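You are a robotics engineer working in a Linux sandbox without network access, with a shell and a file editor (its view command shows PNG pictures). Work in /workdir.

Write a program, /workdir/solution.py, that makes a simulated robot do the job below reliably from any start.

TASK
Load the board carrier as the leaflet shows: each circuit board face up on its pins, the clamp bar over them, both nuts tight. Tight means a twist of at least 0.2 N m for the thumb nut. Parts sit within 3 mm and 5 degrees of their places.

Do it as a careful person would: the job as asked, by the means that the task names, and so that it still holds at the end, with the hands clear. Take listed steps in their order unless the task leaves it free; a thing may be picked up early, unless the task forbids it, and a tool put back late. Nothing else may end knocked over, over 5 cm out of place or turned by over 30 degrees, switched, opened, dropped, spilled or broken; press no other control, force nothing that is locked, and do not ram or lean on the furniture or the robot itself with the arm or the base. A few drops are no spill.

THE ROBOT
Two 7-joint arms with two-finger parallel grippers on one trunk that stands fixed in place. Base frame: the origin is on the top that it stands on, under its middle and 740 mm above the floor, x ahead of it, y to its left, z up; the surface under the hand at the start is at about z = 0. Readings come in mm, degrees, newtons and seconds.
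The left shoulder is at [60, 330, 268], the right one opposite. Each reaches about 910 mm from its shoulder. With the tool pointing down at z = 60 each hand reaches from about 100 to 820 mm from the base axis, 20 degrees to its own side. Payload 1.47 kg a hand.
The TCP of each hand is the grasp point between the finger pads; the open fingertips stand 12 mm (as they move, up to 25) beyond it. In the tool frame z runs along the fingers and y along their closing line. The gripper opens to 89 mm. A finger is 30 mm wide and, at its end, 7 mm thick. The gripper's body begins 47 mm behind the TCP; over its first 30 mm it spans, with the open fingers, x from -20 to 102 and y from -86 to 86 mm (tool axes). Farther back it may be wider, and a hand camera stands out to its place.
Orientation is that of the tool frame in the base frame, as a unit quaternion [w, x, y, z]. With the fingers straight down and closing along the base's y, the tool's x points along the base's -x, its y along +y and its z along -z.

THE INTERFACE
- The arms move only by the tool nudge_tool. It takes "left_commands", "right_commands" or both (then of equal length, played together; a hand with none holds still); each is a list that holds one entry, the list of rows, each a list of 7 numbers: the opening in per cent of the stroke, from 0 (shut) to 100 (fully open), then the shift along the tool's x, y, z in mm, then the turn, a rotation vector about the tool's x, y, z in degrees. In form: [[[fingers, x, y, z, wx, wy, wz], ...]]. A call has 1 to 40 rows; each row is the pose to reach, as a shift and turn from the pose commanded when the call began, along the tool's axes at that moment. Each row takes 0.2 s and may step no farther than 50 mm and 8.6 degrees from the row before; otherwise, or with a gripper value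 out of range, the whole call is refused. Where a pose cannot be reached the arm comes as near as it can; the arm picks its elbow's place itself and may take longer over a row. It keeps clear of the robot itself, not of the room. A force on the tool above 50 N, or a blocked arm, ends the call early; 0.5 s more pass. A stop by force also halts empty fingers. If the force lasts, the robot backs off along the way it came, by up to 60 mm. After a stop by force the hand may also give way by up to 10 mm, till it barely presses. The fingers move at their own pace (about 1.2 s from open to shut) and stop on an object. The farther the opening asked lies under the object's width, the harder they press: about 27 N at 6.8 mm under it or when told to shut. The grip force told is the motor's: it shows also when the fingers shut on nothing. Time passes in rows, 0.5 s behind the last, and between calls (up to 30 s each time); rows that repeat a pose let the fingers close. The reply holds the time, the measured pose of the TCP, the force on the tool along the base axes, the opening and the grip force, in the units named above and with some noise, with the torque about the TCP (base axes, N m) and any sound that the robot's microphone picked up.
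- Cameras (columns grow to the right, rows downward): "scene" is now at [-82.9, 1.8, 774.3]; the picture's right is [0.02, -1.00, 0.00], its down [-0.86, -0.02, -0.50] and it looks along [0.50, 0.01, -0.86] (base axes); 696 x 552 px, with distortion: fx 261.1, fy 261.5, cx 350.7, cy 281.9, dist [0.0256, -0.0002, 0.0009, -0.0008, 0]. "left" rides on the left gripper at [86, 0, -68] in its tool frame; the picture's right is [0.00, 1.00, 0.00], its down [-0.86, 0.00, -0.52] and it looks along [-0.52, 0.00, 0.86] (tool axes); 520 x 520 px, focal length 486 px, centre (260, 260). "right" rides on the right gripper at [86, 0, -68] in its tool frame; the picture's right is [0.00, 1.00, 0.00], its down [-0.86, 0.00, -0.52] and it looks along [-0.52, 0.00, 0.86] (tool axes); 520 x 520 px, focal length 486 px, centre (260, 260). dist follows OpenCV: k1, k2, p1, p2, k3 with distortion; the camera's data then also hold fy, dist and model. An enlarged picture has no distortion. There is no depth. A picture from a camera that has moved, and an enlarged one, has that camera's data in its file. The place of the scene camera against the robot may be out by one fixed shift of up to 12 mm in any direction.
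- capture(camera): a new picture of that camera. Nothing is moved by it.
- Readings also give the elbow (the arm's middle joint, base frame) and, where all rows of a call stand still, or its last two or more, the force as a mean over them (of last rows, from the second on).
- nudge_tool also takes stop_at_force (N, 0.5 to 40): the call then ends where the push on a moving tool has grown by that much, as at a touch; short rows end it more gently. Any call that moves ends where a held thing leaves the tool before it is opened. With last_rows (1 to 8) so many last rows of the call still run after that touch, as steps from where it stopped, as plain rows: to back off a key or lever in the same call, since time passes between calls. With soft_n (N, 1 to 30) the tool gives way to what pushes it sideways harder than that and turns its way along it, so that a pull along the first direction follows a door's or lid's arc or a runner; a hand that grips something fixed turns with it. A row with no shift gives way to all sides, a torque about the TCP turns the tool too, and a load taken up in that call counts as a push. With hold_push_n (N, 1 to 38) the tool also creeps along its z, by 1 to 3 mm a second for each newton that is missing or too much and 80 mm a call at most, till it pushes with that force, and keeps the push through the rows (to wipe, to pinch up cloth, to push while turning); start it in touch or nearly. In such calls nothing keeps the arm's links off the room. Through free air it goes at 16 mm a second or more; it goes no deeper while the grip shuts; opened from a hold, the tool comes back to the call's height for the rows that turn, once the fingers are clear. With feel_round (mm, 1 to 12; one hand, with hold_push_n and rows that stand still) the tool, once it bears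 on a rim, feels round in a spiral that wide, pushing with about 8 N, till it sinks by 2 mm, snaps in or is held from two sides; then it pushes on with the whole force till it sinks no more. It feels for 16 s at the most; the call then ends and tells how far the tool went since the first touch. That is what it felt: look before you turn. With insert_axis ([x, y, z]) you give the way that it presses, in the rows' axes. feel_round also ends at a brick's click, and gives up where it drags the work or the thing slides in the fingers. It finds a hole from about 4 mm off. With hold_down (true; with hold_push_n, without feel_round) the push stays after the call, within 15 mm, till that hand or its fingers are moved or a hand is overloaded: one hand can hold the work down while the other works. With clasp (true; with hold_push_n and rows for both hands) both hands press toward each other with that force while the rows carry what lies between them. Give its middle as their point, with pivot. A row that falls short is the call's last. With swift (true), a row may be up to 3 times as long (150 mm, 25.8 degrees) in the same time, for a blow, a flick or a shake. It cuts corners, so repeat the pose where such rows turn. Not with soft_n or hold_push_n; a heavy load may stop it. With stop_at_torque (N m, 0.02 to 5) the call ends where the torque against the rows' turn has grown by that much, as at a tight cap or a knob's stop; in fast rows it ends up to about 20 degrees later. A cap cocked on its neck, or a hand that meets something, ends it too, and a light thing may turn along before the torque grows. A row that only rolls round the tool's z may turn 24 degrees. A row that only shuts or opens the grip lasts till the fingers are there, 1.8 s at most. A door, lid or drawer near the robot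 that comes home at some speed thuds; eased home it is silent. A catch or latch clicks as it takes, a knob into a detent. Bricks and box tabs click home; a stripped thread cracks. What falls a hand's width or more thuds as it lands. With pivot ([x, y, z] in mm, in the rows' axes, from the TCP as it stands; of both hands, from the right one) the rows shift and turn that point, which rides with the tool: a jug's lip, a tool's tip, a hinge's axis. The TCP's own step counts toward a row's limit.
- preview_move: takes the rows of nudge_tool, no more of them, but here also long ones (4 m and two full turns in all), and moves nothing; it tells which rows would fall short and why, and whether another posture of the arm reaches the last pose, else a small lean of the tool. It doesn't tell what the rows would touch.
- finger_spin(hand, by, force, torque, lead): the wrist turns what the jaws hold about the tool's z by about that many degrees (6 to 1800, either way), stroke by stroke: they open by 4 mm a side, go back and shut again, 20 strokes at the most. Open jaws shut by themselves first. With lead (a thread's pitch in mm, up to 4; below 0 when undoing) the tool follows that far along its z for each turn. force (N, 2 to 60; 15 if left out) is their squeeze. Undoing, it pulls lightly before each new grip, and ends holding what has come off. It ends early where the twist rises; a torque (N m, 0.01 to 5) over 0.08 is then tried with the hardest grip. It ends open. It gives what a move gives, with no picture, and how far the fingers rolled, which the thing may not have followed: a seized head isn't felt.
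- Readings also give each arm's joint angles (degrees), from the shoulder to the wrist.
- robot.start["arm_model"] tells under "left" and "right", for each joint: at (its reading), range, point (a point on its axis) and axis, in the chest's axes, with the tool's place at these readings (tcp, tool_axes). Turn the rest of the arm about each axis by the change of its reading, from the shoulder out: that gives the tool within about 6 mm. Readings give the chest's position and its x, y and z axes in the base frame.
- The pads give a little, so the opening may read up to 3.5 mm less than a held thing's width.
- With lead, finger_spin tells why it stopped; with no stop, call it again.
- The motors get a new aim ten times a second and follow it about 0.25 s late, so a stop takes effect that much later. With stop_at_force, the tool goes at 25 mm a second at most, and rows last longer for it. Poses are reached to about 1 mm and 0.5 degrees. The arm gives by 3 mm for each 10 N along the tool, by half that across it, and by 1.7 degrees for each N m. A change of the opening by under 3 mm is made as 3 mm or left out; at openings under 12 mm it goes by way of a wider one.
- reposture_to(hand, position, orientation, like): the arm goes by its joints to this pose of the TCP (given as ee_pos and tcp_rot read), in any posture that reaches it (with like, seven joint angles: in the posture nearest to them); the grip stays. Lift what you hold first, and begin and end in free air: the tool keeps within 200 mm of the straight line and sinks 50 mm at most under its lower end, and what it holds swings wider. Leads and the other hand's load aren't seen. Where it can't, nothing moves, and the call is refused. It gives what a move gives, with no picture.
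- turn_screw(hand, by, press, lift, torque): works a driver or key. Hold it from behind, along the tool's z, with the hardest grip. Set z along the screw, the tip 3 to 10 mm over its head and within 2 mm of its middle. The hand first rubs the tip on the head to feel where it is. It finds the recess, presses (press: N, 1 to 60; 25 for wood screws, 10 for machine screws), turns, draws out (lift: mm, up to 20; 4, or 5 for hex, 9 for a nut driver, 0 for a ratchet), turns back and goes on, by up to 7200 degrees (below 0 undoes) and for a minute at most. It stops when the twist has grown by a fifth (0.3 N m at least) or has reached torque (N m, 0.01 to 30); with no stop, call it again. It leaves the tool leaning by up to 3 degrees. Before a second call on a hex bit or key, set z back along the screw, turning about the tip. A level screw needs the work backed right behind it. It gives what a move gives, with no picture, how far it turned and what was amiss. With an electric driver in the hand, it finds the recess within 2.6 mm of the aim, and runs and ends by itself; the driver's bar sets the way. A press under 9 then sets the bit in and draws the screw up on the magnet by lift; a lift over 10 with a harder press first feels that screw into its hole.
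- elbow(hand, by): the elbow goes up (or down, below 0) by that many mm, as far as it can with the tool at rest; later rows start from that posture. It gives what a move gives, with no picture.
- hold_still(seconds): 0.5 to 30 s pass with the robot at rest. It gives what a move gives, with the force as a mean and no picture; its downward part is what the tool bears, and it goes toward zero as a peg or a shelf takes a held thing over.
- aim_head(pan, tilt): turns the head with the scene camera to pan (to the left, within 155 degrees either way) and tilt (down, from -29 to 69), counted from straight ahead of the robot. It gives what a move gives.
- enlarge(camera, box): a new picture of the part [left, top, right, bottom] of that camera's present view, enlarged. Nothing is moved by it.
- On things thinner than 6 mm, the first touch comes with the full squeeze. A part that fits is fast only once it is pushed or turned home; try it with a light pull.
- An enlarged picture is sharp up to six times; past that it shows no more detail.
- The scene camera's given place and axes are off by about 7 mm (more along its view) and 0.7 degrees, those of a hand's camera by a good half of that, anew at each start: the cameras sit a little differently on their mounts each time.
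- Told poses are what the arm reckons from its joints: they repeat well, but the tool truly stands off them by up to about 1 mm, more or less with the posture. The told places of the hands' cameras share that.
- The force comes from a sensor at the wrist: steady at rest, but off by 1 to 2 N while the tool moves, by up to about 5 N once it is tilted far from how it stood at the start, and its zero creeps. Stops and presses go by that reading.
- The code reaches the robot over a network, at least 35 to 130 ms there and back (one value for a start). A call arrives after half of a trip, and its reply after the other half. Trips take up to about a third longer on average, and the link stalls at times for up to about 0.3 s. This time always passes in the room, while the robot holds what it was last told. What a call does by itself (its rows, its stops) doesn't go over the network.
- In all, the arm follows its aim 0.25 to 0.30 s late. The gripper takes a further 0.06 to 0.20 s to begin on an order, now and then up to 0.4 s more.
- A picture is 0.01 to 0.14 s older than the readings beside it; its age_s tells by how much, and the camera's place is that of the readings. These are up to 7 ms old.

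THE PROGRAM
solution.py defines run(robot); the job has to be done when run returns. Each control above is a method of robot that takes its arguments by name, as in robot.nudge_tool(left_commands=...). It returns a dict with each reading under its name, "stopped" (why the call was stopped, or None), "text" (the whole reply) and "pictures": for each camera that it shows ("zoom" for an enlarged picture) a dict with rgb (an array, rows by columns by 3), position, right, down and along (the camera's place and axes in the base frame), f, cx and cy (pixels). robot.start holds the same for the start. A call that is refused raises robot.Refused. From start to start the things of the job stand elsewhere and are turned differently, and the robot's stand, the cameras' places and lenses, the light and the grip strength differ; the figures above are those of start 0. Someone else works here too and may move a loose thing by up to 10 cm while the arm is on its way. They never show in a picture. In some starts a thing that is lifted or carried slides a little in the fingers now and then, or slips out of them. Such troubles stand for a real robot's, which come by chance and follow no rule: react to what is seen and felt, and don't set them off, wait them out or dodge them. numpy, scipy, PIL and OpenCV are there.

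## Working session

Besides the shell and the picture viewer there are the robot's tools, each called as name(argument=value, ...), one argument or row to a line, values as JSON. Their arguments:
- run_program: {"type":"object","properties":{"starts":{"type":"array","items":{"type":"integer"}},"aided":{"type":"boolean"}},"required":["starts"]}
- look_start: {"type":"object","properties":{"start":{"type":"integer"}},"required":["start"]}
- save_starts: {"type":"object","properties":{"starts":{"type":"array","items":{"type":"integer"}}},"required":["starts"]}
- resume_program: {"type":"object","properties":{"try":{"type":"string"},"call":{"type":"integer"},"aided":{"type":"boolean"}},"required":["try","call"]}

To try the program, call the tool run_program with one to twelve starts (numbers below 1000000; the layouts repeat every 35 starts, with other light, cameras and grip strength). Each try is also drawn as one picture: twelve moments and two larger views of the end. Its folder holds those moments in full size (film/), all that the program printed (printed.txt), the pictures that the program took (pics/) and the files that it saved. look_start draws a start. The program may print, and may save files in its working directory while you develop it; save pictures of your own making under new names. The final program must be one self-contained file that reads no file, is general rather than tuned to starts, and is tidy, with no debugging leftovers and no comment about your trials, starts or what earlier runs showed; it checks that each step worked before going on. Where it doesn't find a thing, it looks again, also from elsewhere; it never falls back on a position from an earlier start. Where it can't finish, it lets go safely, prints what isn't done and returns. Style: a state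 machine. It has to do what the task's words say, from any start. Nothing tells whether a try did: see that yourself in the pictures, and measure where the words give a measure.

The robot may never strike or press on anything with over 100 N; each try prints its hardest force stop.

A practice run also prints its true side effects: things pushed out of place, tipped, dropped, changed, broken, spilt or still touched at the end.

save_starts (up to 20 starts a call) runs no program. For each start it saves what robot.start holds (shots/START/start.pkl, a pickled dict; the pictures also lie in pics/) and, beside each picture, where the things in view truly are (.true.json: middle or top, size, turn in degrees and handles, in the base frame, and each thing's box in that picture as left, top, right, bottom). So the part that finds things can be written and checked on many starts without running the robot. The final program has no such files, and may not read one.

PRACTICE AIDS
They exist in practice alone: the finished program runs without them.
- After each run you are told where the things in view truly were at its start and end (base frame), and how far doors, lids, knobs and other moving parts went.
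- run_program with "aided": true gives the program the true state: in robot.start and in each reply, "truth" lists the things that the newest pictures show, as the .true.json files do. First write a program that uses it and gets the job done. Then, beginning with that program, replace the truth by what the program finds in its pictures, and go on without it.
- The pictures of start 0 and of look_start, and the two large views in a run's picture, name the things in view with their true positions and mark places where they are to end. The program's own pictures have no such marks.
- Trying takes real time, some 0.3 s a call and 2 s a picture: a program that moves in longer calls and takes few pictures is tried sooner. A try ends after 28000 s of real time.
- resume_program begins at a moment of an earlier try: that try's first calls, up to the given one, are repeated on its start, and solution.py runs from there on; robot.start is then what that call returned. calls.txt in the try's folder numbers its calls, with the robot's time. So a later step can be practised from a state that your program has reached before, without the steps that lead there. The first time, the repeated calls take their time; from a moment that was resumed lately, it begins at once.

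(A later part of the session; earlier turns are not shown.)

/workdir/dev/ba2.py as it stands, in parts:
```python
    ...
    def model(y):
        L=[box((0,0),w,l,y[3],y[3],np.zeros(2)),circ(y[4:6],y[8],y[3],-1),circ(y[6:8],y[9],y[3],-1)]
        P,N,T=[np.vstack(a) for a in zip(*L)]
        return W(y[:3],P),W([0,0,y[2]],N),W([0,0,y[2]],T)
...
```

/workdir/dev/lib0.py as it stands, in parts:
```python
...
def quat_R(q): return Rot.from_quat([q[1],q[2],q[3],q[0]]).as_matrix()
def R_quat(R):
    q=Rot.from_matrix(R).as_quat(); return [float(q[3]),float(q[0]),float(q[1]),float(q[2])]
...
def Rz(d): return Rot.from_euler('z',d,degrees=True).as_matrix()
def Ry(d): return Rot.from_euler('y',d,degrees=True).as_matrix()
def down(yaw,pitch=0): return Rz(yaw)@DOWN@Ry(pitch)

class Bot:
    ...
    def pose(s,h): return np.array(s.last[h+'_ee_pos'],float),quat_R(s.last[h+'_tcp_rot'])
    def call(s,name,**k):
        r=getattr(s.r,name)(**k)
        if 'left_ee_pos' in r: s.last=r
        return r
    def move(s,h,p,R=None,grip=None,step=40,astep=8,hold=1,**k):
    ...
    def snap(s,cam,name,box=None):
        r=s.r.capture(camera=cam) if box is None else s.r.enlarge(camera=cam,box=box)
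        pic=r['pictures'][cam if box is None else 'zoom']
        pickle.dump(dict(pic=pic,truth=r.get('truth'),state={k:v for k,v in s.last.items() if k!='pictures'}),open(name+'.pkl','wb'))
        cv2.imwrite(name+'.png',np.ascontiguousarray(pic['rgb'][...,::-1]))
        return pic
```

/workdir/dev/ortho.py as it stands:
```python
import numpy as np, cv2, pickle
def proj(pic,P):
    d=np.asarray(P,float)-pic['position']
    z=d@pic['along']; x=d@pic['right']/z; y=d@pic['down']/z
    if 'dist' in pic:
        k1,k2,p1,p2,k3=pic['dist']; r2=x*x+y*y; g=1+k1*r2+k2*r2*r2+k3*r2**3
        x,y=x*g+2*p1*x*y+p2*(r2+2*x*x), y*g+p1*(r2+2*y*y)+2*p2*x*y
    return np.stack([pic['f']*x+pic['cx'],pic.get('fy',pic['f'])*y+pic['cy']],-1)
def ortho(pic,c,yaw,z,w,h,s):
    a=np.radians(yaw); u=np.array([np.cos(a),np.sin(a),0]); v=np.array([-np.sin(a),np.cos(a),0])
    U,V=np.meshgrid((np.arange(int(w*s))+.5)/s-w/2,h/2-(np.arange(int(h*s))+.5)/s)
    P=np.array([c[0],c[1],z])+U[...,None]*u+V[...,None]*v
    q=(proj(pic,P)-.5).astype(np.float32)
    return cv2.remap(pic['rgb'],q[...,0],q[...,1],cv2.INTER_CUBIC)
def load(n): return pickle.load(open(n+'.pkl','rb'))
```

View /workdir/v.png

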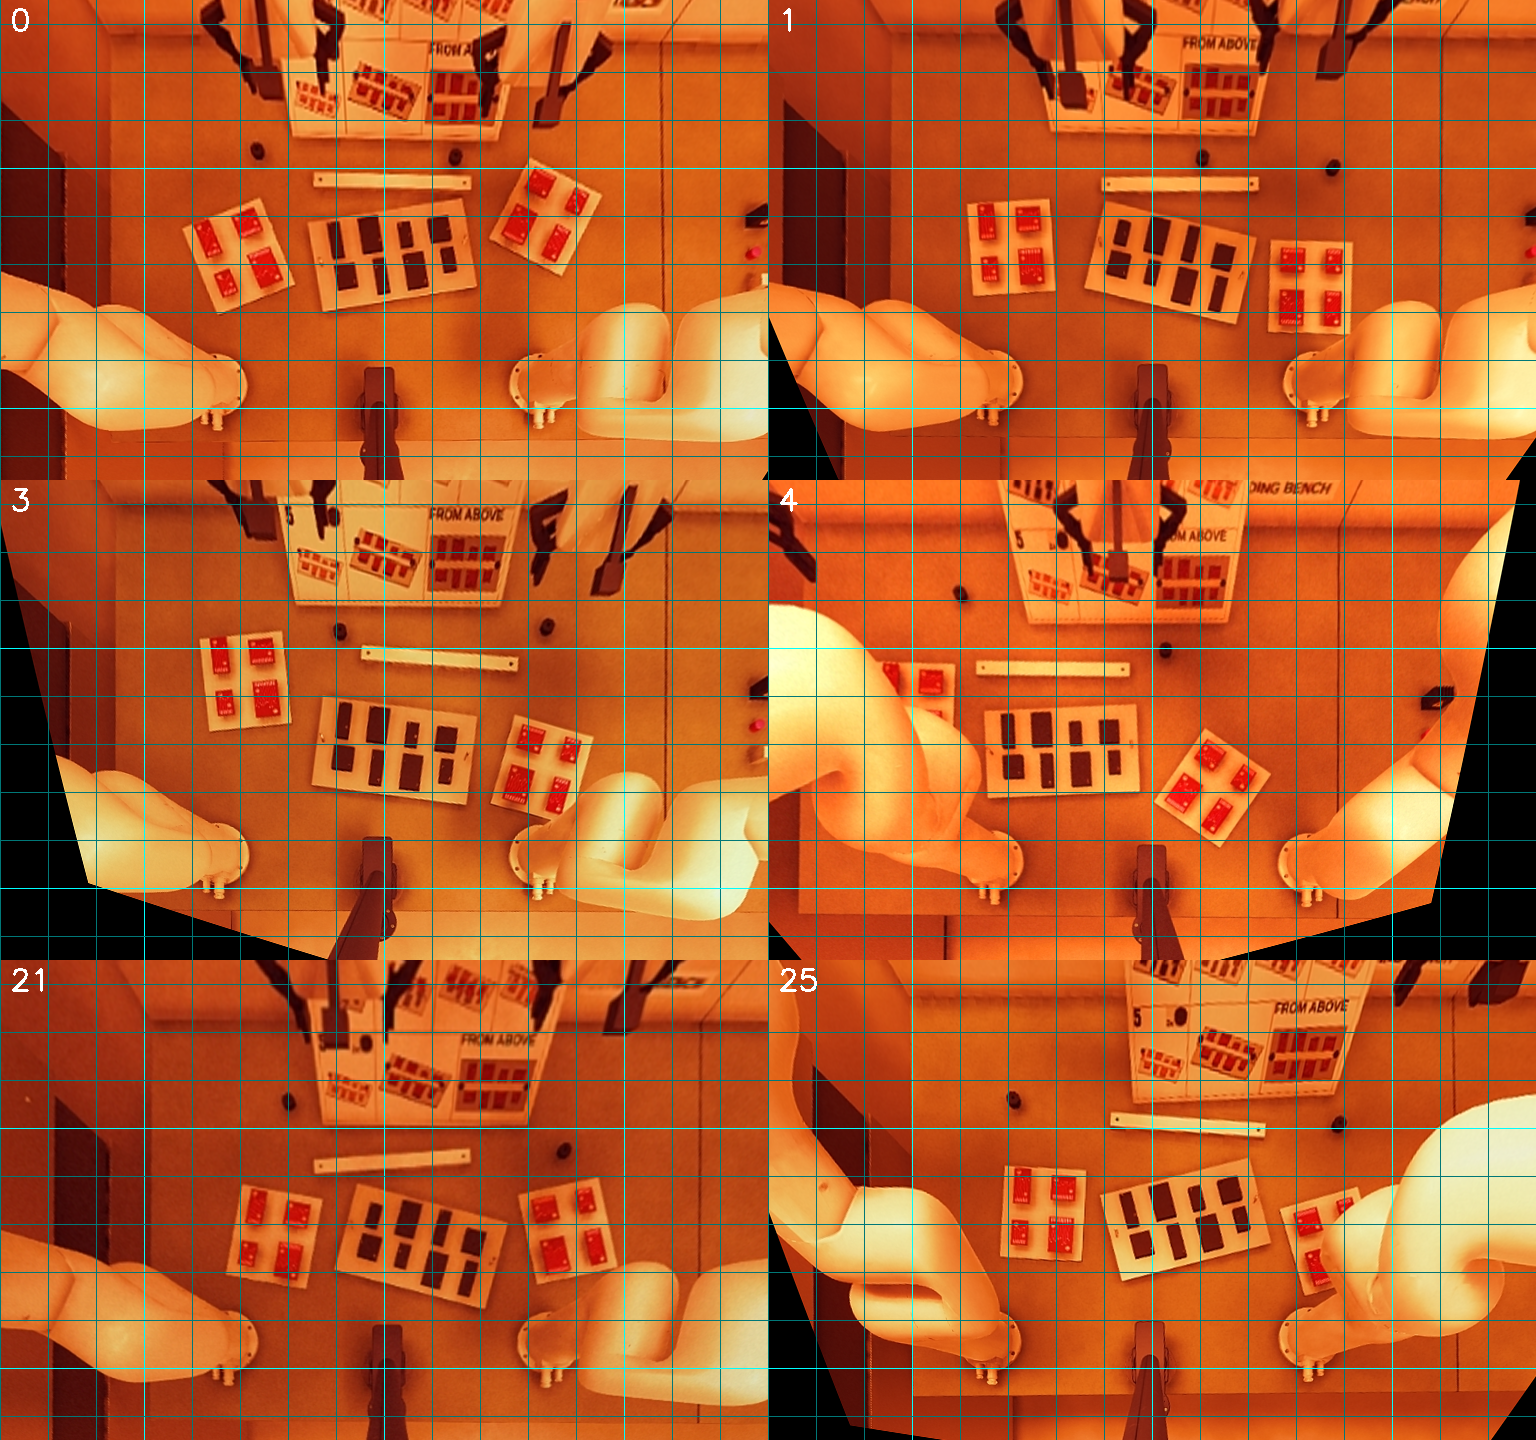

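```bash
cd /workdir; cat > dev/k0.py <<'E'
def spin(axis, degrees):
    return Rot.from_rotvec(np.asarray(axis, float) * np.radians(degrees)).as_matrix()

def wrap(a):
    return (a + 180.0) % 360.0 - 180.0

class Chain:
    def __init__(self, model, chest):
        self.range = np.array(model['range'], float)
        self.points = np.array(model['point'], float) + chest
        self.axes = np.array([a / np.linalg.norm(a) for a in np.array(model['axis'], float)])
        self.tcp, self.tool = np.array(model['tcp']) + chest, np.array(model['tool_axes']).T
        self.tcp, self.tool, self.points, self.axes = self.forward(-np.array(model['at']))
        self.sign = np.sign(self.axes[np.arange(7), [2, 1, 2, 1, 2, 1, 2]])

    def forward(self, q):
        R, t, points, axes = np.eye(3), np.zeros(3), [], []
        for a, p, angle in zip(self.axes, self.points, q):
            points.append(R @ p + t); axes.append(R @ a)
            step = spin(a, angle)
            t, R = R @ (p - step @ p) + t, R @ step
        return R @ self.tcp + t, R @ self.tool, np.array(points), np.array(axes)

    def inverse(self, p, R, last):
        S, E, W, F = self.points[[0, 3, 4, 6]]
        G = R @ self.tool.T
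        G6 = G @ spin(self.axes[6], -last)
        wrist = p + G @ (F - self.tcp) + G6 @ (W - F)
        s = G6.T @ (S - wrist)
        up, fore = S - E, W - E
        c = (up @ up + fore @ fore - s @ s) / (2 * np.linalg.norm(up) * np.linalg.norm(fore))
        if abs(c) > 1: return []
        bend = np.degrees(np.arctan2(up[0], up[2]) - np.arctan2(fore[0], fore[2]) - np.arccos(c)) % 360
        m = Ry(-bend) @ up - fore
        if abs(s[1]) > abs(m[0]): return []
        out = []
        a = np.degrees(np.arcsin(-s[1] / m[0]))
        for j5 in (a, wrap(180 - a)):
            k = Rz(-j5) @ m
            j6 = wrap(np.degrees(np.arctan2(k[0], k[2]) - np.arctan2(s[0], s[2])))
            T = G6 @ (Ry(bend) @ Rz(j5) @ Ry(j6)).T
            for side in (1, -1):
                j = np.degrees([np.arctan2(side * T[1, 2], side * T[0, 2]), side * np.arccos(np.clip(T[2, 2], -1, 1)), np.arctan2(side * T[2, 1], -side * T[2, 0])])
                q = np.r_[np.r_[j, bend, j5, j6] * self.sign[:6], last]
                if np.all(q > self.range[:, 0] + 3) and np.all(q < self.range[:, 1] - 3): out.append(q)
        return out
E
cat dev/lib0.py dev/k0.py > dev/t.py; cat >> dev/t.py <<'E'
np.set_printoptions(precision=1,suppress=True,linewidth=160)
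for s in range(35):
    d=pickle.load(open(f'/workdir/shots/{s}/start.pkl','rb'))
    c=Chain(d['arm_model']['left'],np.array(d['chest position']))
    q=d['left_joint angles']; p,R,P,A=c.forward(q)
    pic=d['pictures']['scene']
    import sys; sys.path.insert(0,'/workdir/dev'); from ortho import ortho
    o=ortho(pic,(560,650),-90,0,500,300,.5).astype(np.float32); g=np.log(cv2.GaussianBlur(o[...,1],(0,0),1.5)+10); e=np.median(np.gradient(g,axis=1),axis=0); i=e.argmax()
    print(s,np.array(q),'housing y',round((P[3]+80*A[3])[1]+65),'edge',900-2*i,round(e[i],3))
for h in('left','right'):
    c=Chain(d['arm_model'][h],np.array(d['chest position'])); q=d[h+'_joint angles']; p,R,P,A=c.forward(q); print(q); print(np.array(c.inverse(p,R,q[6])))
for tgt,yaw in(((300,0,40),90),((183,308,30),180),((157,350,25),180),((134,236,25),180),((430,540,30),180)):
    c=Chain(d['arm_model']['left'],np.array(d['chest position'])); print(tgt)
    for j7 in range(-170,171,20):
        for q in c.inverse(np.array(tgt,float),down(yaw),j7):
            p,R,P,A=c.forward(q)
            if P[3,2]>400: print('  ',q,P[3],round((P[3]+80*A[3])[1]+65))
E
python3 dev/t.py
```

```text
0 [  40.3   -7.4  -11.9  121.3   -1.7   65.9 -150.8] housing y 465 edge 570 0.101
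1 [  42.   -13.9   -3.9  119.2   -1.    74.8 -141.6] housing y 474 edge 544 0.088
2 [  61.3  -25.3  -23.6  124.7  -10.    79.  -138.3] housing y 537 edge 538 0.088
3 [  40.9   -7.1  -11.6  115.9   -1.5   71.1 -150.1] housing y 463 edge 560 0.096
4 [-65.3 -23.9  30.8 124.4  12.3  76.8 140.5] housing y 376 edge 506 0.005
5 [-85.2 -16.3  64.6 117.9  15.7  70.  153. ] housing y 403 edge 644 0.045
6 [  38.8  -13.9  -14.2  128.    -3.7   65.5 -153.6] housing y 490 edge 576 0.075
7 [  81.5  -49.4  -44.2  124.4  -32.1   94.6 -133.6] housing y 641 edge 644 0.078
8 [  80.7  -44.5  -47.4  128.4  -31.4   85.9 -134.6] housing y 629 edge 592 0.067
9 [  39.3  -15.6  -14.5  122.1   -4.    73.  -153.5] housing y 496 edge 540 0.125
10 [-54.8 -23.3  17.8 118.6   7.   83.8 140.8] housing y 391 edge 738 0.075
11 [  79.2  -24.4  -61.7  123.2  -22.8   70.2 -152.1] housing y 570 edge 656 0.072
12 [  76.   -29.   -46.7  127.8  -21.6   74.1 -140.8] housing y 574 edge 600 0.094
13 [-28.3 -10.4  16.8 124.3   3.3  65.7 166.8] housing y 458 edge 630 0.093
14 [  73.9  -39.8  -41.2  122.   -25.    90.1 -140.1] housing y 611 edge 634 0.083
15 [  50.8  -19.7  -13.7  118.8   -4.6   80.4 -141.3] housing y 505 edge 536 0.125
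16 [  40.7   -7.8  -11.8  116.9   -1.7   70.7 -150.4] housing y 466 edge 548 0.103
17 [  61.1  -23.8  -22.5  119.1   -8.9   83.1 -138.6] housing y 530 edge 554 0.096
18 [-21.4  -8.9   8.6 114.2   1.4  74.6 166.8] housing y 468 edge 690 0.121
19 [  75.1  -26.9  -50.5  123.7  -21.2   75.2 -146.5] housing y 571 edge 596 0.08
20 [  39.2  -12.   -13.6  126.    -3.1   65.7 -152.9] housing y 483 edge 560 0.107
21 [  35.2   -9.8    4.5  111.8    0.8   77.8 -140.5] housing y 452 edge 486 0.081
22 [  51.    -9.2  -21.7  116.7   -3.6   71.9 -149.3] housing y 476 edge 552 0.117
23 [-39.4 -14.7  20.8 114.5   5.2  79.1 159.6] housing y 439 edge 688 0.111
24 [  70.1  -18.8  -44.8  116.6  -13.4   77.3 -150.1] housing y 533 edge 526 0.096
25 [  -0.3   23.5   35.    84.4  -13.6   76.3 -144.4] housing y 431 edge 502 0.104
26 [  44.1  -17.5   -7.3  118.3   -2.2   79.2 -142.4] housing y 490 edge 530 0.097
27 [  35.9  -27.1  -16.8  128.9   -7.5   77.2 -157.5] housing y 533 edge 610 0.077
28 [  74.6  -30.2  -54.3  123.2  -24.9   76.8 -149.7] housing y 589 edge 578 0.075
29 [  61.5  -26.7  -23.4  121.6  -10.4   83.3 -138.4] housing y 543 edge 536 0.088
30 [  79.5  -50.2  -46.4  131.2  -34.    88.7 -133.5] housing y 647 edge 650 0.079
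31 [-44.6 -18.6  30.5 131.   10.3  65.5 160.3] housing y 417 edge 658 0.085
32 [  84.6  -33.4  -62.8  123.9  -30.4   75.  -145.1] housing y 603 edge 578 0.098
33 [  59.3  -20.2  -21.2  124.4   -7.4   74.7 -138.7] housing y 514 edge 534 0.105
34 [-49.6 -19.5  21.  121.6   7.1  76.8 148.8] housing y 413 edge 682 0.053
[-49.6, -19.5, 21.0, 121.6, 7.1, 76.8, 148.8]
[[ 130.4   19.5 -159.   121.6    7.1   76.8  148.8]
 [ -49.6  -19.5   21.   121.6    7.1   76.8  148.8]]
[36.1, -8.1, 4.7, 115.1, 0.7, 72.9, -139.4]
[[  36.    -8.1    4.8  115.1    0.7   72.9 -139.4]]
(300, 0, 40)
   [  11.7   47.6   61.4  111.9  127.3  -54.6 -170. ] [279.2 237.8 446.8] 331
   [-168.3  -47.6 -118.6  111.9  127.3  -54.6 -170. ] [279.1 237.8 446.9] 331
   [127.3  30.5 -70.8 138.6  47.2  40.8 -70. ] [  0.1 169.8 511.5] 271
   [-52.7 -30.5 109.2 138.6  47.2  40.8 -70. ] [  0.2 169.8 511.6] 271
   [101.3  13.4 -45.6 141.3  19.   30.6 -50. ] [ 76.2 220.9 544.4] 329
   [-78.7 -13.4 134.4 141.3  19.   30.6 -50. ] [ 76.2 221.  544.4] 330
   [ 29.4  10.   23.7 141.8  -8.2  29.3 -30. ] [135.2 263.4 548.1] 377
   [-150.6  -10.  -156.3  141.8   -8.2   29.3  -30. ] [135.2 263.5 548.1] 377
   [-12.1  22.2  63.4 139.9 -35.8  35.2 -10. ] [199.  312.1 530.5] 426
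   [ 167.9  -22.2 -116.6  139.9  -35.8   35.2  -10. ] [198.9 312.1 530.5] 426
   [-26.8  53.   81.4 136.1 -67.2  59.   10. ] [296.5 391.5 437.8] 489
   [153.2 -53.  -98.6 136.1 -67.2  59.   10. ] [296.4 391.5 437.9] 489
   [ 102.    57.4  -72.1  113.6 -115.9  -63.    90. ] [ 55.4  69.7 412.1] 170
   [ -78.   -57.4  107.9  113.6 -115.9  -63.    90. ] [ 55.4  69.7 412.1] 170
   [  86.4   39.2  -46.   109.5 -142.1  -47.7  110. ] [110.8 119.5 472. ] 232
   [ -93.6  -39.2  134.   109.5 -142.1  -47.7  110. ] [110.9 119.5 472.1] 233
   [  67.9   32.7  -19.4  107.1 -164.7  -42.7  130. ] [151.2 151.4 487.8] 266
   [-112.1  -32.7  160.6  107.1 -164.7  -42.7  130. ] [151.3 151.5 487.9] 266
   [ 28.6  35.8  35.6 108.4 151.2 -45.  170. ] [226.  204.7 480.8] 309
   [-151.4  -35.8 -144.4  108.4  151.2  -45.   170. ] [225.9 204.8 480.9] 309
(183, 308, 30)
   [-137.1   11.6  154.5  168.5  166.9  -22.5 -150. ] [ 66.  355.2 564.5] 496
   [  42.9  -11.6  -25.5  168.5  166.9  -22.5 -150. ] [ 66.1 355.1 564.5] 496
   [-114.1   16.1  138.5  170.2  153.5  -24.3 -130. ] [ 73.8 384.2 560.3] 520
   [  65.9  -16.1  -41.5  170.2  153.5  -24.3 -130. ] [ 73.8 384.1 560.3] 520
   [ -98.2   23.5  128.9  172.8  139.4  -28.5 -110. ] [ 87.9 421.6 549.8] 550
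   [  81.8  -23.5  -51.1  172.8  139.4  -28.5 -110. ] [ 87.8 421.5 549.8] 550
   [-85.   36.1 119.9 176.4 123.9 -38.  -90. ] [118.5 477.2 520. ] 595
   [ 95.  -36.1 -60.1 176.4 123.9 -38.  -90. ] [118.4 477.1 520.1] 594
   [ 105.    36.4 -119.6  176.5 -123.6  -38.3  110. ] [ 64.2 170.3 519. ] 300
   [ -75.   -36.4   60.4  176.5 -123.6  -38.3  110. ] [ 64.2 170.4 519.1] 300
   [ 118.3   23.6 -128.6  172.9 -139.2  -28.6  130. ] [ 54.5 233.7 549.5] 373
   [ -61.7  -23.6   51.4  172.9 -139.2  -28.6  130. ] [ 54.6 233.7 549.5] 373
   [ 134.    16.2 -138.2  170.2 -153.2  -24.4  150. ] [ 54.1 273.9 560.2] 417
   [ -46.   -16.2   41.8  170.2 -153.2  -24.4  150. ] [ 54.2 273.9 560.2] 417
   [ 156.9   11.6 -154.   168.6 -166.7  -22.5  170. ] [ 56.9 303.9 564.4] 448
   [ -23.1  -11.6   26.   168.6 -166.7  -22.5  170. ] [ 57.  303.9 564.4] 448
(157, 350, 25)
   [-164.5   15.   161.8  173.6  167.   -21.2 -170. ] [ 37.2 353.4 563.8] 498
   [  15.5  -15.   -18.2  173.6  167.   -21.2 -170. ] [ 37.3 353.3 563.8] 498
   [-143.6   18.7  148.8  175.2  154.8  -23.  -150. ] [ 34.5 382.5 559.8] 526
   [  36.4  -18.7  -31.2  175.2  154.8  -23.  -150. ] [ 34.5 382.4 559.9] 526
   [-126.7   24.9  139.1  177.7  142.1  -26.7 -130. ] [ 35.  421.  550.3] 560
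   [  53.3  -24.9  -40.9  177.7  142.1  -26.7 -130. ] [ 35.1 420.9 550.3] 560
   [ 105.9   23.7 -140.4  177.2 -144.1  -25.9  110. ] [ 69.7 243.  552.4] 370
   [ -74.1  -23.7   39.6  177.2 -144.1  -25.9  110. ] [ 69.8 243.1 552.4] 370
   [ 123.4   18.  -150.5  174.9 -156.7  -22.6  130. ] [ 55.5 276.6 560.7] 411
   [ -56.6  -18.    29.5  174.9 -156.7  -22.6  130. ] [ 55.6 276.7 560.7] 411
   [ 145.    14.7 -164.2  173.4 -168.9  -21.   150. ] [ 47.2 303.8 564.1] 444
   [ -35.   -14.7   15.8  173.4 -168.9  -21.   150. ] [ 47.3 303.8 564.2] 444
(134, 236, 25)
   [  -4.8  -15.7   41.4  171.4 -152.6  -22.9 -170. ] [ 21.3 292.1 560.6] 421
   [-162.9   11.3 -153.4  169.7 -165.8  -21.1 -150. ] [ 41.7 311.1 564.4] 434
   [  17.1  -11.3   26.6  169.7 -165.8  -21.1 -150. ] [ 41.8 311.1 564.4] 434
   [ -98.6   10.8  157.1  169.5  168.2  -20.9 -110. ] [ 78.9 340.7 564.8] 447
   [  81.4  -10.8  -22.9  169.5  168.2  -20.9 -110. ] [ 78.9 340.6 564.8] 447
   [-75.   14.8 140.8 171.  155.  -22.4 -90. ] [101.1 355.9 561.6] 452
   [105.  -14.8 -39.2 171.  155.  -22.4 -90. ] [101.  355.8 561.6] 452
   [-58.9  21.2 131.  173.6 141.3 -25.9 -70. ] [132.1 373.2 553.5] 459
   [121.1 -21.2 -49.  173.6 141.3 -25.9 -70. ] [132.  373.1 553.5] 459
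   [-45.5  32.1 122.4 177.  126.2 -33.8 -50. ] [184.1 393.4 531. ] 469
   [134.5 -32.1 -57.6 177.  126.2 -33.8 -50. ] [184.  393.3 531. ] 469
   [ 146.7   35.  -120.4  177.7 -123.2  -36.2  150. ] [-37.6 211.9 523.1] 342
   [ -33.3  -35.    59.6  177.7 -123.2  -36.2  150. ] [-37.5 211.9 523.2] 342
   [ 159.9   22.8 -129.5  174.1 -138.7  -26.9  170. ] [ -3.9 263.7 551. ] 396
   [ -20.1  -22.8   50.5  174.1 -138.7  -26.9  170. ] [ -3.8 263.7 551. ] 396
(430, 540, 30)
   [ -64.6   46.3   52.   106.1  133.5  -51.7 -170. ] [197.6 523.8 447.2] 649
   [ 115.4  -46.3 -128.   106.1  133.5  -51.7 -170. ] [197.6 523.8 447.2] 649
   [ 42.6  41.6 -71.3 133.7  57.9  47.9 -70. ] [245.8 226.4 476. ] 349
   [-137.4  -41.6  108.7  133.7   57.9   47.9  -70. ] [245.8 226.4 476.1] 349
   [ 19.4  20.  -46.8 137.1  28.1  32.  -50. ] [199.  321.7 530.9] 456
   [-160.6  -20.   133.2  137.1   28.1   32.   -50. ] [199.  321.8 531. ] 457
   [-28.3  13.3  -1.2 138.3   0.6  28.4 -30. ] [163.4 387.1 541.1] 522
   [-77.1  19.5  45.4 137.2 -26.9  31.7 -10. ] [125.9 450.9 531.9] 581
   [ 102.9  -19.5 -134.6  137.2  -26.9   31.7  -10. ] [125.9 450.8 531.9] 581
   [-101.    40.1   70.4  133.9  -56.5   46.7   10. ] [ 69.6 538.  480.8] 654
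   [  79.   -40.1 -109.6  133.9  -56.5   46.7   10. ] [ 69.6 537.9 480.8] 654
   [   6.2   46.9  -53.2  106.3 -132.4  -52.3  110. ] [298.6 346.3 445.1] 464
   [ -11.    37.9  -27.   103.1 -156.6  -44.6  130. ] [268.1 394.8 470.6] 524
   [ 169.   -37.9  153.   103.1 -156.6  -44.6  130. ] [268.  394.8 470.7] 524
   [-47.3  37.6  25.8 103.  157.7 -44.4 170. ] [223.3 473.6 471.2] 608
   [ 132.7  -37.6 -154.2  103.   157.7  -44.4  170. ] [223.2 473.6 471.3] 608
```

```bash
cd /workdir
cat dev/lib0.py dev/k0.py > solution.py; cat >> solution.py <<'E'
np.set_printoptions(precision=1,suppress=True,linewidth=160)
def run(robot):
    b=Bot(robot)
    C={h:Chain(robot.start['arm_model'][h],np.array(robot.start['chest position'])) for h in('left','right')}
    def go(h,p,R,flip=False,any_=False):
        best=[]
        for j7 in range(-170,171,5):
            for q in C[h].inverse(np.array(p,float),R,j7):
                P=C[h].forward(q)[2]
                if (abs(q[4])>90)==flip or any_: best.append((-P[3,2]+.2*abs(q[2]),list(q)))
        q=np.array(min(best)[1]); t0=b.last['clock']
        try: r=b.call('reposture_to',hand=h,position=[float(x) for x in p],orientation=R_quat(R),like=[float(x) for x in q])
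        except robot.Refused as e: print('REFUSED',h,p,q,e); return
        p1,R1=b.pose(h)
        print(h,p,'like',q,'got',r[h+'_joint angles'],'err',p1-p,Rot.from_matrix(R1@R.T).as_rotvec(degrees=True),r['stopped'],'dt',round(r['clock']-t0,1), [l for l in r['text'].split('\n') if not l.startswith(('left','right','chest','head','clock'))])
    go('left',[420,380,330],down(90))
    go('right',[300,-100,150],down(-180))
    go('right',[185,-330,130],down(-180),True)
    print(robot.preview_move(right_commands=[[[50,0,0,100,0,0,0]]])['text'])
    go('right',[160,-330,130],down(-180),True)
    print(robot.preview_move(right_commands=[[[50,0,0,100,0,0,0]]])['text'])
    go('right',[185,-330,130],down(-180),False)
    go('right',[230,-300,130],down(-180),False)
    print(robot.preview_move(right_commands=[[[50,0,0,100,0,0,0]]])['text'])
    go('right',[260,-300,130],down(-180),False)
    print(robot.preview_move(right_commands=[[[50,0,0,100,0,0,0]]])['text'])
    go('right',[350,-100,130],down(-20),False)
    go('right',[350,-100,130],down(-300),False)
    go('right',[600,-420,80],down(-90),False)
    for g in (100,75,65,56,46,38,30,0):
        b.move('right',[600,-420,34],down(-90),grip=g,hold=6)
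        r=b.move('right',[600,-420,8],down(-90),step=2,hold=0,stop_at_force=3)
        print('TIP',g,r['right_opening'],r['right_ee_pos'],r['right_ft_force'],r['right_grip_force'])
        if g in(100,56,38): b.snap('right','fing%d'%g)
    b.move('right',[600,-420,200],down(-90),grip=100)
    v=np.array([0.755,0,-0.652]); v/=np.linalg.norm(v); z=np.array([0,1.,0]); y=np.cross(z,v)
    for name,R in(('hx',np.c_[-v,-y,z]),('hy',np.c_[y,-v,z])):
        go('right',[350,50,400],R,any_=True)
        for g in (100,45):
            b.move('right',[350,50,400],R,grip=g,hold=6)
            b.snap('scene',name+str(g),[300,130,520,300])
E
```

```text
(no output)
```

run_program(
  starts=[0],
)

```text
start 0: the program crashed; ended at 7 s after 6 calls; force stops 0; side effects: none; picture: runs/007_start0/film.png
truly, at the start (base frame, mm): board carrier middle [325.0, -30.0, 20.0], turned -81.0 degrees; narrow circuit board middle [352.0, 340.0, 16.0], turned -68.0 degrees; large circuit board middle [384.0, -288.0, 16.0], turned -117.0 degrees; small circuit board middle [263.0, 305.0, 16.0], turned -68.0 degrees; square circuit board middle [383.0, 262.0, 16.0], turned -68.0 degrees; square circuit board middle [469.0, -331.0, 16.0], turned 63.0 degrees; narrow circuit board middle [345.0, -362.0, 16.0], turned 63.0 degrees; large circuit board middle [294.0, 227.0, 16.0], turned 112.0 degrees; small circuit board middle [431.0, -406.0, 16.0], turned 63.0 degrees; clamp bar middle [473.0, -31.0, 6.0], turned -91.0 degrees; thumb nut middle [532.0, 242.0, 9.0], turned 94.0 degrees; thumb nut middle [523.0, -158.0, 9.0], turned -129.0 degrees; board rest middle [407.0, -347.0, 8.0], turned -117.0 degrees; board rest middle [323.0, 284.0, 8.0], turned -68.0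 degrees; leaflet middle [662.0, -39.0, 133.0], turned -91.0 degrees
truly, at the end (base frame, mm): board carrier middle [325.0, -30.0, 20.0], turned -81.0 degrees; narrow circuit board middle [352.0, 340.0, 16.0], turned -68.0 degrees; large circuit board middle [384.0, -288.0, 16.0], turned -117.0 degrees; small circuit board middle [263.0, 305.0, 16.0], turned -68.0 degrees; square circuit board middle [383.0, 262.0, 16.0], turned -68.0 degrees; square circuit board middle [469.0, -331.0, 16.0], turned 63.0 degrees; narrow circuit board middle [345.0, -362.0, 16.0], turned 63.0 degrees; large circuit board middle [294.0, 227.0, 16.0], turned 112.0 degrees; small circuit board middle [431.0, -406.0, 16.0], turned 63.0 degrees; clamp bar middle [473.0, -31.0, 6.0], turned -91.0 degrees; thumb nut middle [532.0, 242.0, 9.0], turned 94.0 degrees; board rest middle [407.0, -347.0, 8.0], turned -117.0 degrees; board rest middle [323.0, 284.0, 8.0], turned -68.0 degrees; leaflet middle [662.0, -39.0, 133.0], turned -91.0 degrees
left [420, 380, 330] like [ -14.7  -22.6    5.5  122.3    2.2   80.2 -100. ] got [-15.1, -22.5, 5.7, 122.1, 2.3, 80.4, -100.3] err [-0.5  0.7  0.4] [-0.1  0.1  0. ] None dt 1.9 []
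right [300, -100, 150] like [ 47.1 -20.7  -3.3 151.2  -1.5  49.4  45. ] got [47.4, -20.9, -3.7, 151.5, -1.7, 49.0, 45.0] err [ 0.3 -0.1 -0.3] [ 0.2 -0.2  0.1] None dt 4.5 []
REFUSED right [185, -330, 130] [ -19.7  -32.5   12.3  163.  -171.3  -49.2  165. ] it found no way there; nothing moved
every row is in reach
REFUSED right [160, -330, 130] [ -23.5  -40.    12.6  167.4 -169.8  -52.4  160. ] it found no way there; nothing moved
every row is in reach
Traceback (most recent call last):
  File "solution.py", line 105, in run
    go('right',[185,-330,130],down(-180),False)
    ~~^^^^^^^^^^^^^^^^^^^^^^^^^^^^^^^^^^^^^^^^^
  File "solution.py", line 94, in go
    q=np.array(min(best)[1]); t0=b.last['clock']
               ~~~^^^^^^
ValueError: min() iterable argument is empty
```

```bash
cd /workdir; python3 - <<'E'
s=open('solution.py').read()
s=s.replace("""        q=np.array(min(best)[1]); t0""","""        if not best: print('NOIK',p); return
        q=np.array(min(best)[1]); q0=np.array(b.last[h+'_joint angles']); path=np.array([C[h].forward(q0+(q-q0)*t)[0] for t in np.linspace(0,1,7)]); print('  path',path[1:-1].round().tolist()); t0""")
s=s.replace("""    go('right',[185,-330,130],down(-180),True)
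""","""    go('right',[400,-330,300],down(-180),True)
    go('right',[300,-330,150],down(-180),True)
    go('right',[220,-330,130],down(-180),True)
    go('right',[185,-330,130],down(-180),True)
""").replace("""    go('right',[185,-330,130],down(-180),False)
""","""    go('right',[185,-330,130],down(-200),True)
    print(robot.preview_move(right_commands=[[[50,0,0,100,0,0,0]]])['text'])
    go('right',[185,-330,70],down(-200),True)
    go('right',[400,-330,300],down(-180),True)
    go('right',[400,-330,300],down(-180),False)
""")
open('solution.py','w').write(s)
E
```

```text
(no output)
```

run_program(
  starts=[0],
)

```text
start 0: the program ran to its end; ended at 103 s after 51 calls; force stops 0; side effects: none; picture: runs/008_start0/film.png
truly, at the start (base frame, mm): board carrier middle [325.0, -30.0, 20.0], turned -81.0 degrees; narrow circuit board middle [352.0, 340.0, 16.0], turned -68.0 degrees; large circuit board middle [384.0, -288.0, 16.0], turned -117.0 degrees; small circuit board middle [263.0, 305.0, 16.0], turned -68.0 degrees; square circuit board middle [383.0, 262.0, 16.0], turned -68.0 degrees; square circuit board middle [469.0, -331.0, 16.0], turned 63.0 degrees; narrow circuit board middle [345.0, -362.0, 16.0], turned 63.0 degrees; large circuit board middle [294.0, 227.0, 16.0], turned 112.0 degrees; small circuit board middle [431.0, -406.0, 16.0], turned 63.0 degrees; clamp bar middle [473.0, -31.0, 6.0], turned -91.0 degrees; thumb nut middle [532.0, 242.0, 9.0], turned 94.0 degrees; thumb nut middle [523.0, -158.0, 9.0], turned -129.0 degrees; board rest middle [407.0, -347.0, 8.0], turned -117.0 degrees; board rest middle [323.0, 284.0, 8.0], turned -68.0 degrees; leaflet middle [662.0, -39.0, 133.0], turned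 -91.0 degrees
truly, at the end (base frame, mm): board carrier middle [325.0, -30.0, 20.0], turned -81.0 degrees; narrow circuit board middle [352.0, 340.0, 16.0], turned -68.0 degrees; large circuit board middle [384.0, -288.0, 16.0], turned -117.0 degrees; small circuit board middle [263.0, 305.0, 16.0], turned -68.0 degrees; square circuit board middle [383.0, 262.0, 16.0], turned -68.0 degrees; square circuit board middle [469.0, -331.0, 16.0], turned 63.0 degrees; narrow circuit board middle [345.0, -362.0, 16.0], turned 63.0 degrees; large circuit board middle [294.0, 227.0, 16.0], turned 112.0 degrees; small circuit board middle [431.0, -406.0, 16.0], turned 63.0 degrees; clamp bar middle [473.0, -31.0, 6.0], turned -91.0 degrees; thumb nut middle [532.0, 242.0, 9.0], turned 94.0 degrees; thumb nut middle [523.0, -158.0, 9.0], turned -129.0 degrees; board rest middle [323.0, 284.0, 8.0], turned -68.0 degrees; leaflet middle [662.0, -39.0, 133.0], turned -91.0 degrees
the row's line, as far along as the tool got [] 73.4
TIP 38 34.1 [599.3, -420.3, 25.6] [-0.2, 0.2, 0.6] 0.0
right to [ 600 -420   34] err [ 0.   0.  -0.1] [ 0.1 -0.1  0.2] F [-0.3, -0.1, 0.1] open 26.8 j [-10.7, 30.3, 1.3, 109.9, -0.9, 39.8, -99.0] None [] 75.7
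right to [ 600 -420    8] err [ 0.6  0.  18. ] [ 0.1 -0.1  0.2] F [-0.5, 0.1, 0.6] open 26.8 j [-10.7, 31.3, 1.3, 109.8, -1.0, 38.9, -98.9] stopped in row 6 (right hand): the force on the tool changed by as much as was asked; the commanded pose now lies on the row's line, as far along as the tool got [] 77.6
TIP 30 26.8 [600.6, -420.0, 26.0] [-0.5, 0.1, 0.6] 0.1
right to [ 600 -420   34] err [-0.5  0.5 -0.4] [-0.1  0.2 -0.2] F [0.1, 0.0, 0.0] open 0.0 j [-10.5, 30.3, 1.2, 110.0, -1.2, 39.9, -98.3] None [] 79.7
right to [ 600 -420    8] err [ 0.1  0.4 17.2] [-0.1  0.2 -0.2] F [-0.2, 0.1, 0.6] open 0.0 j [-10.5, 31.4, 1.2, 109.9, -1.3, 39.0, -98.3] stopped in row 6 (right hand): the force on the tool changed by as much as was asked; the commanded pose now lies on the row's line, as far along as the tool got [] 81.6
TIP 0 0.0 [600.1, -419.6, 25.2] [-0.2, 0.1, 0.6] 22.3
right to [ 600 -420  200] err [-0.4 -0.4  0.8] [-0.3  0.2  0.2] F [-0.1, 0.1, 0.0] open 88.8 j [-11.3, 16.1, 2.1, 101.1, -1.0, 62.9, -99.1] None [] 83.5
  path [[671.0, -396.0, 223.0], [718.0, -316.0, 266.0], [712.0, -193.0, 312.0], [638.0, -64.0, 347.0], [506.0, 27.0, 374.0]]
right [350, 50, 400] like [ 55.6   7.5 -35.2 133.8 -71.3 -80.  -10. ] got [128.6, -71.6, -78.6, 125.9, -150.1, -14.0, 32.4] err [-0.5  0.4  0. ] [ 0.2  0.2 -0.1] None dt 4.1 []
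right to [350  50 400] err [ 0.3  0.  -0.2] [-0.3 -0.4 -0.1] F [0.7, -1.5, 0.5] open 88.8 j [128.5, -70.7, -78.6, 125.5, -150.0, -14.5, 32.4] None [] 89.7
right to [350  50 400] err [-0.1  0.   0.2] [-0.1  0.3  0.1] F [0.9, -1.5, 0.7] open 40.4 j [128.7, -70.9, -78.7, 125.5, -149.7, -14.7, 32.5] None [] 91.9
  path [[425.0, 0.0, 514.0], [462.0, -43.0, 532.0], [447.0, -58.0, 477.0], [389.0, -37.0, 406.0], [335.0, 11.0, 375.0]]
right [350, 50, 400] like [ 33.6 -23.4  -2.8 145.  106.6  63.4  95. ] got [33.6, -23.3, -2.9, 144.9, 106.3, 63.5, 94.9] err [-0.2 -0.5 -0.4] [-0.2 -0.2  0.2] None dt 6.2 []
right to [350  50 400] err [0.1 0.9 0.2] [ 0.3  0.1 -0.3] F [0.9, -1.5, 0.6] open 88.8 j [33.8, -23.4, -2.7, 145.1, 107.3, 63.2, 94.7] None [] 100.2
right to [350  50 400] err [ 0.4 -0.5 -0.1] [-0.3  0.2  0.1] F [1.1, -1.5, 0.7] open 40.0 j [33.6, -23.4, -2.9, 144.8, 106.1, 63.3, 95.5] None [] 102.4
```

```bash
cd /workdir; d=$(ls -d runs/*|tail -1); echo $d; grep -v '^right to' $d/printed.txt | head -45 | cut -c1-260
```

```text
runs/008_start0
  path [[455.0, 172.0, 265.0], [458.0, 218.0, 279.0], [456.0, 262.0, 293.0], [449.0, 304.0, 306.0], [436.0, 344.0, 319.0]]
left [420, 380, 330] like [ -14.7  -22.6    5.5  122.3    2.2   80.2 -100. ] got [-15.1, -22.5, 5.7, 122.1, 2.3, 80.4, -100.3] err [-0.5  0.7  0.4] [-0.1  0.1  0. ] None dt 1.9 []
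  path [[398.0, -173.0, 243.0], [378.0, -150.0, 234.0], [359.0, -131.0, 219.0], [339.0, -116.0, 199.0], [319.0, -105.0, 176.0]]
right [300, -100, 150] like [ 47.1 -20.7  -3.3 151.2  -1.5  49.4  45. ] got [47.4, -20.9, -3.7, 151.5, -1.7, 49.0, 45.0] err [ 0.3 -0.1 -0.3] [ 0.2 -0.2  0.1] None dt 4.5 []
  path [[450.0, -76.0, 223.0], [532.0, -52.0, 304.0], [546.0, -39.0, 342.0], [514.0, -70.0, 321.0], [464.0, -175.0, 281.0]]
right [400, -330, 300] like [  70.6    9.   -78.6  102.4 -171.   -75.9  170. ] got [72.3, 10.1, -81.5, 102.7, -169.5, -76.0, 168.3] err [-0.1 -0.3 -0.5] [ 0.2 -0.1  0.1] None dt 4.2 []
  path [[388.0, -332.0, 259.0], [374.0, -327.0, 234.0], [358.0, -321.0, 218.0], [342.0, -318.0, 203.0], [324.0, -320.0, 182.0]]
right [300, -330, 150] like [ -50.7  -12.8   44.1  140.5 -168.2  -49.4  165. ] got [-71.4, -20.7, 58.6, 141.6, -157.1, -51.8, 150.9] err [ 0.2  0.  -0.5] [ 0.2 -0.1 -0.1] None dt 3.6 []
  path [[287.0, -331.0, 148.0], [273.0, -332.0, 147.0], [260.0, -333.0, 144.0], [247.0, -333.0, 140.0], [233.0, -332.0, 136.0]]
right [220, -330, 130] like [ -24.4  -24.3   17.7  156.9 -170.1  -46.8  165. ] got [-28.1, -24.8, 20.5, 157.0, -168.6, -47.1, 162.7] err [ 0.1  0.1 -0.3] [-0.1 -0.   0.2] None dt 1.8 []
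  path [[214.0, -330.0, 130.0], [208.0, -331.0, 131.0], [202.0, -331.0, 131.0], [196.0, -331.0, 131.0], [191.0, -330.0, 130.0]]
REFUSED right [185, -330, 130] [ -19.7  -32.5   12.3  163.  -171.3  -49.2  165. ] it found no way there; nothing moved
every row is in reach
  path [[209.0, -331.0, 131.0], [199.0, -332.0, 132.0], [189.0, -332.0, 132.0], [179.0, -332.0, 132.0], [169.0, -331.0, 131.0]]
REFUSED right [160, -330, 130] [ -23.5  -40.    12.6  167.4 -169.8  -52.4  160. ] it found no way there; nothing moved
every row is in reach
  path [[332.0, -148.0, 216.0], [463.0, -153.0, 392.0], [510.0, -333.0, 486.0], [440.0, -514.0, 403.0], [299.0, -519.0, 223.0]]
REFUSED right [185, -330, 130] [  19.7  -32.5  -12.3  163.   171.3  -49.2 -145. ] it found no way there; nothing moved
every row is in reach
  path [[334.0, -155.0, 201.0], [475.0, -168.0, 339.0], [532.0, -339.0, 387.0], [458.0, -498.0, 292.0], [302.0, -494.0, 143.0]]
REFUSED right [185, -330, 70] [  20.9  -21.2  -14.9  167.3  170.4  -33.7 -145. ] it found no way there; nothing moved
  path [[257.0, -313.0, 165.0], [289.0, -309.0, 191.0], [319.0, -315.0, 211.0], [348.0, -324.0, 230.0], [376.0, -331.0, 257.0]]
right [400, -330, 300] like [  70.6    9.   -78.6  102.4 -171.   -75.9  170. ] got [70.9, 9.8, -79.7, 102.3, -170.0, -76.3, 169.1] err [-0.2  0.   0.6] [ 0.1  0.1 -0.1] None dt 3.9 []
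  path [[517.0, -236.0, 307.0], [620.0, -230.0, 391.0], [663.0, -314.0, 450.0], [628.0, -402.0, 430.0], [529.0, -411.0, 358.0]]
right [400, -330, 300] like [  0.  -27.2  -0.  130.9  -0.   76.3   0. ] got [1.2, -27.1, -0.9, 130.9, -0.4, 76.4, 0.4] err [-0.1  0.1 -0.1] [ 0.1  0.1 -0. ] None dt 7.1 []
  path [[363.0, -304.0, 283.0], [329.0, -286.0, 261.0], [298.0, -277.0, 233.0], [271.0, -275.0, 201.0], [248.0, -283.0, 166.0]]
right [230, -300, 130] like [-11.  -71.5  24.9 177.7  24.6  73.6 -10. ] got [-9.7, -70.6, 23.4, 177.8, 23.1, 72.8, -8.6] err [ 0.  -0.3 -0.2] [-0.   0.2 -0.2] None dt 1.8 []
right hand would fall short: row 1 (row 1: the arm would meet the robot's body; short by 8.0 mm and 0.0 degrees; another posture of the arm reaches the last pose)
  path [[234.0, -299.0, 132.0], [238.0, -299.0, 134.0], [243.0, -299.0, 134.0], [248.0, -299.0, 134.0], [254.0, -300.0, 133.0]]
right [260, -300, 130] like [ 10.2 -55.   -2.  174.7  -1.9  60.3  10. ] got [9.7, -54.9, -1.9, 174.5, -1.3, 60.4, 9.2] err [0.3 0.1 0.4] [0.5 0.1 0.1] None dt 1.5 []
every row is in reach
  path [[280.0, -275.0, 141.0], [299.0, -247.0, 147.0], [316.0, -215.0, 149.0], [331.0, -180.0, 147.0], [343.0, -141.0, 141.0]]
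right [350, -100, 130] like [  46.2  -10.6   -7.8  145.8   -2.    44.7 -120. ] got [45.7, -10.4, -7.3, 145.5, -1.9, 45.0, -120.1] err [0.5 0.1 0.1] [-0.2  0.2 -0. ] None dt 3.6 []
  path [[351.0, -100.0, 130.0], [350.0, -100.0, 130.0], [350.0, -100.0, 130.0], [350.0, -100.0, 130.0], [350.0, -100.0, 130.0]]
right [350, -100, 130] like [ 46.2 -10.7  -7.8 145.8  -2.   44.7 160. ] got [44.2, -10.6, -5.7, 146.0, -1.7, 44.4, 159.5] err [ 0.2  0.1 -0.2] [ 0.  -0.3  0.3] None dt 6.3 []
  path [[407.0, -128.0, 129.0], [461.0, -166.0, 125.0], [509.0, -216.0, 119.0], [550.0, -276.0, 109.0], [581.0, -344.0, 96.0]]
right [600, -420, 80] like [  -8.3   25.2   -1.3  109.1    0.8   45.7 -100. ] got [-9.7, 25.3, 0.2, 108.9, 0.1, 45.9, -99.5] err [ 0.1 -0.1  0.1] [ 0.2  0.1 -0. ] None dt 6.0 []
TIP 100 88.8 [600.8, -420.5, 13.3] [-0.4, -0.2, 0.5] 0.0
TIP 75 66.8 [600.0, -420.2, 20.4] [-0.1, 0.1, 0.7] 0.1
TIP 65 58.0 [600.2, -419.6, 22.3] [0.0, 0.2, 0.6] 0.7
TIP 56 50.1 [599.8, -419.6, 23.7] [-0.3, 0.1, 0.6] 0.0
TIP 46 40.8 [600.7, -420.4, 25.1] [-0.1, -0.1, 0.4] 0.2
TIP 38 34.1 [599.3, -420.3, 25.6] [-0.2, 0.2, 0.6] 0.0
TIP 30 26.8 [600.6, -420.0, 26.0] [-0.5, 0.1, 0.6] 0.1
TIP 0 0.0 [600.1, -419.6, 25.2] [-0.2, 0.1, 0.6] 22.3
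```

```bash
cd /workdir
python3 - <<'E'
import sys; sys.path.insert(0,'/workdir/dev')
from ortho import *
from lib0 import quat_R
out=[]
for n,ax in (('hx100',1),('hx45',1),('hy45',0)):
    d=load('/workdir/runs/008_start0/'+n); pic=d['pic']; p=np.array(d['state']['right_ee_pos']); R=quat_R(d['state']['right_tcp_rot'])
    s=2; U,V=np.meshgrid(np.arange(-130*s,130*s)/s,np.arange(-320*s,40*s)/s)
    q=(proj(pic,p+U[...,None]*R[:,ax]+V[...,None]*R[:,2])-.5).astype(np.float32)
    o=cv2.remap(pic['rgb'],q[...,0],q[...,1],cv2.INTER_CUBIC)
    for u in range(-100,101,50): cv2.line(o,((u+130)*s,0),((u+130)*s,720),(0,160,160),1)
    for v in range(-300,41,50): cv2.line(o,(0,(v+320)*s),(520,(v+320)*s),(0,160,160),1)
    out.append(o)
b=np.hstack([cv2.imread('/workdir/runs/008_start0/fing%d.png'%g)[200:,:,::-1] for g in(100,56,38)])
cv2.imwrite('/workdir/v.png',np.vstack([np.hstack(out),b])[...,::-1])
E
```

```text
(no output)
```

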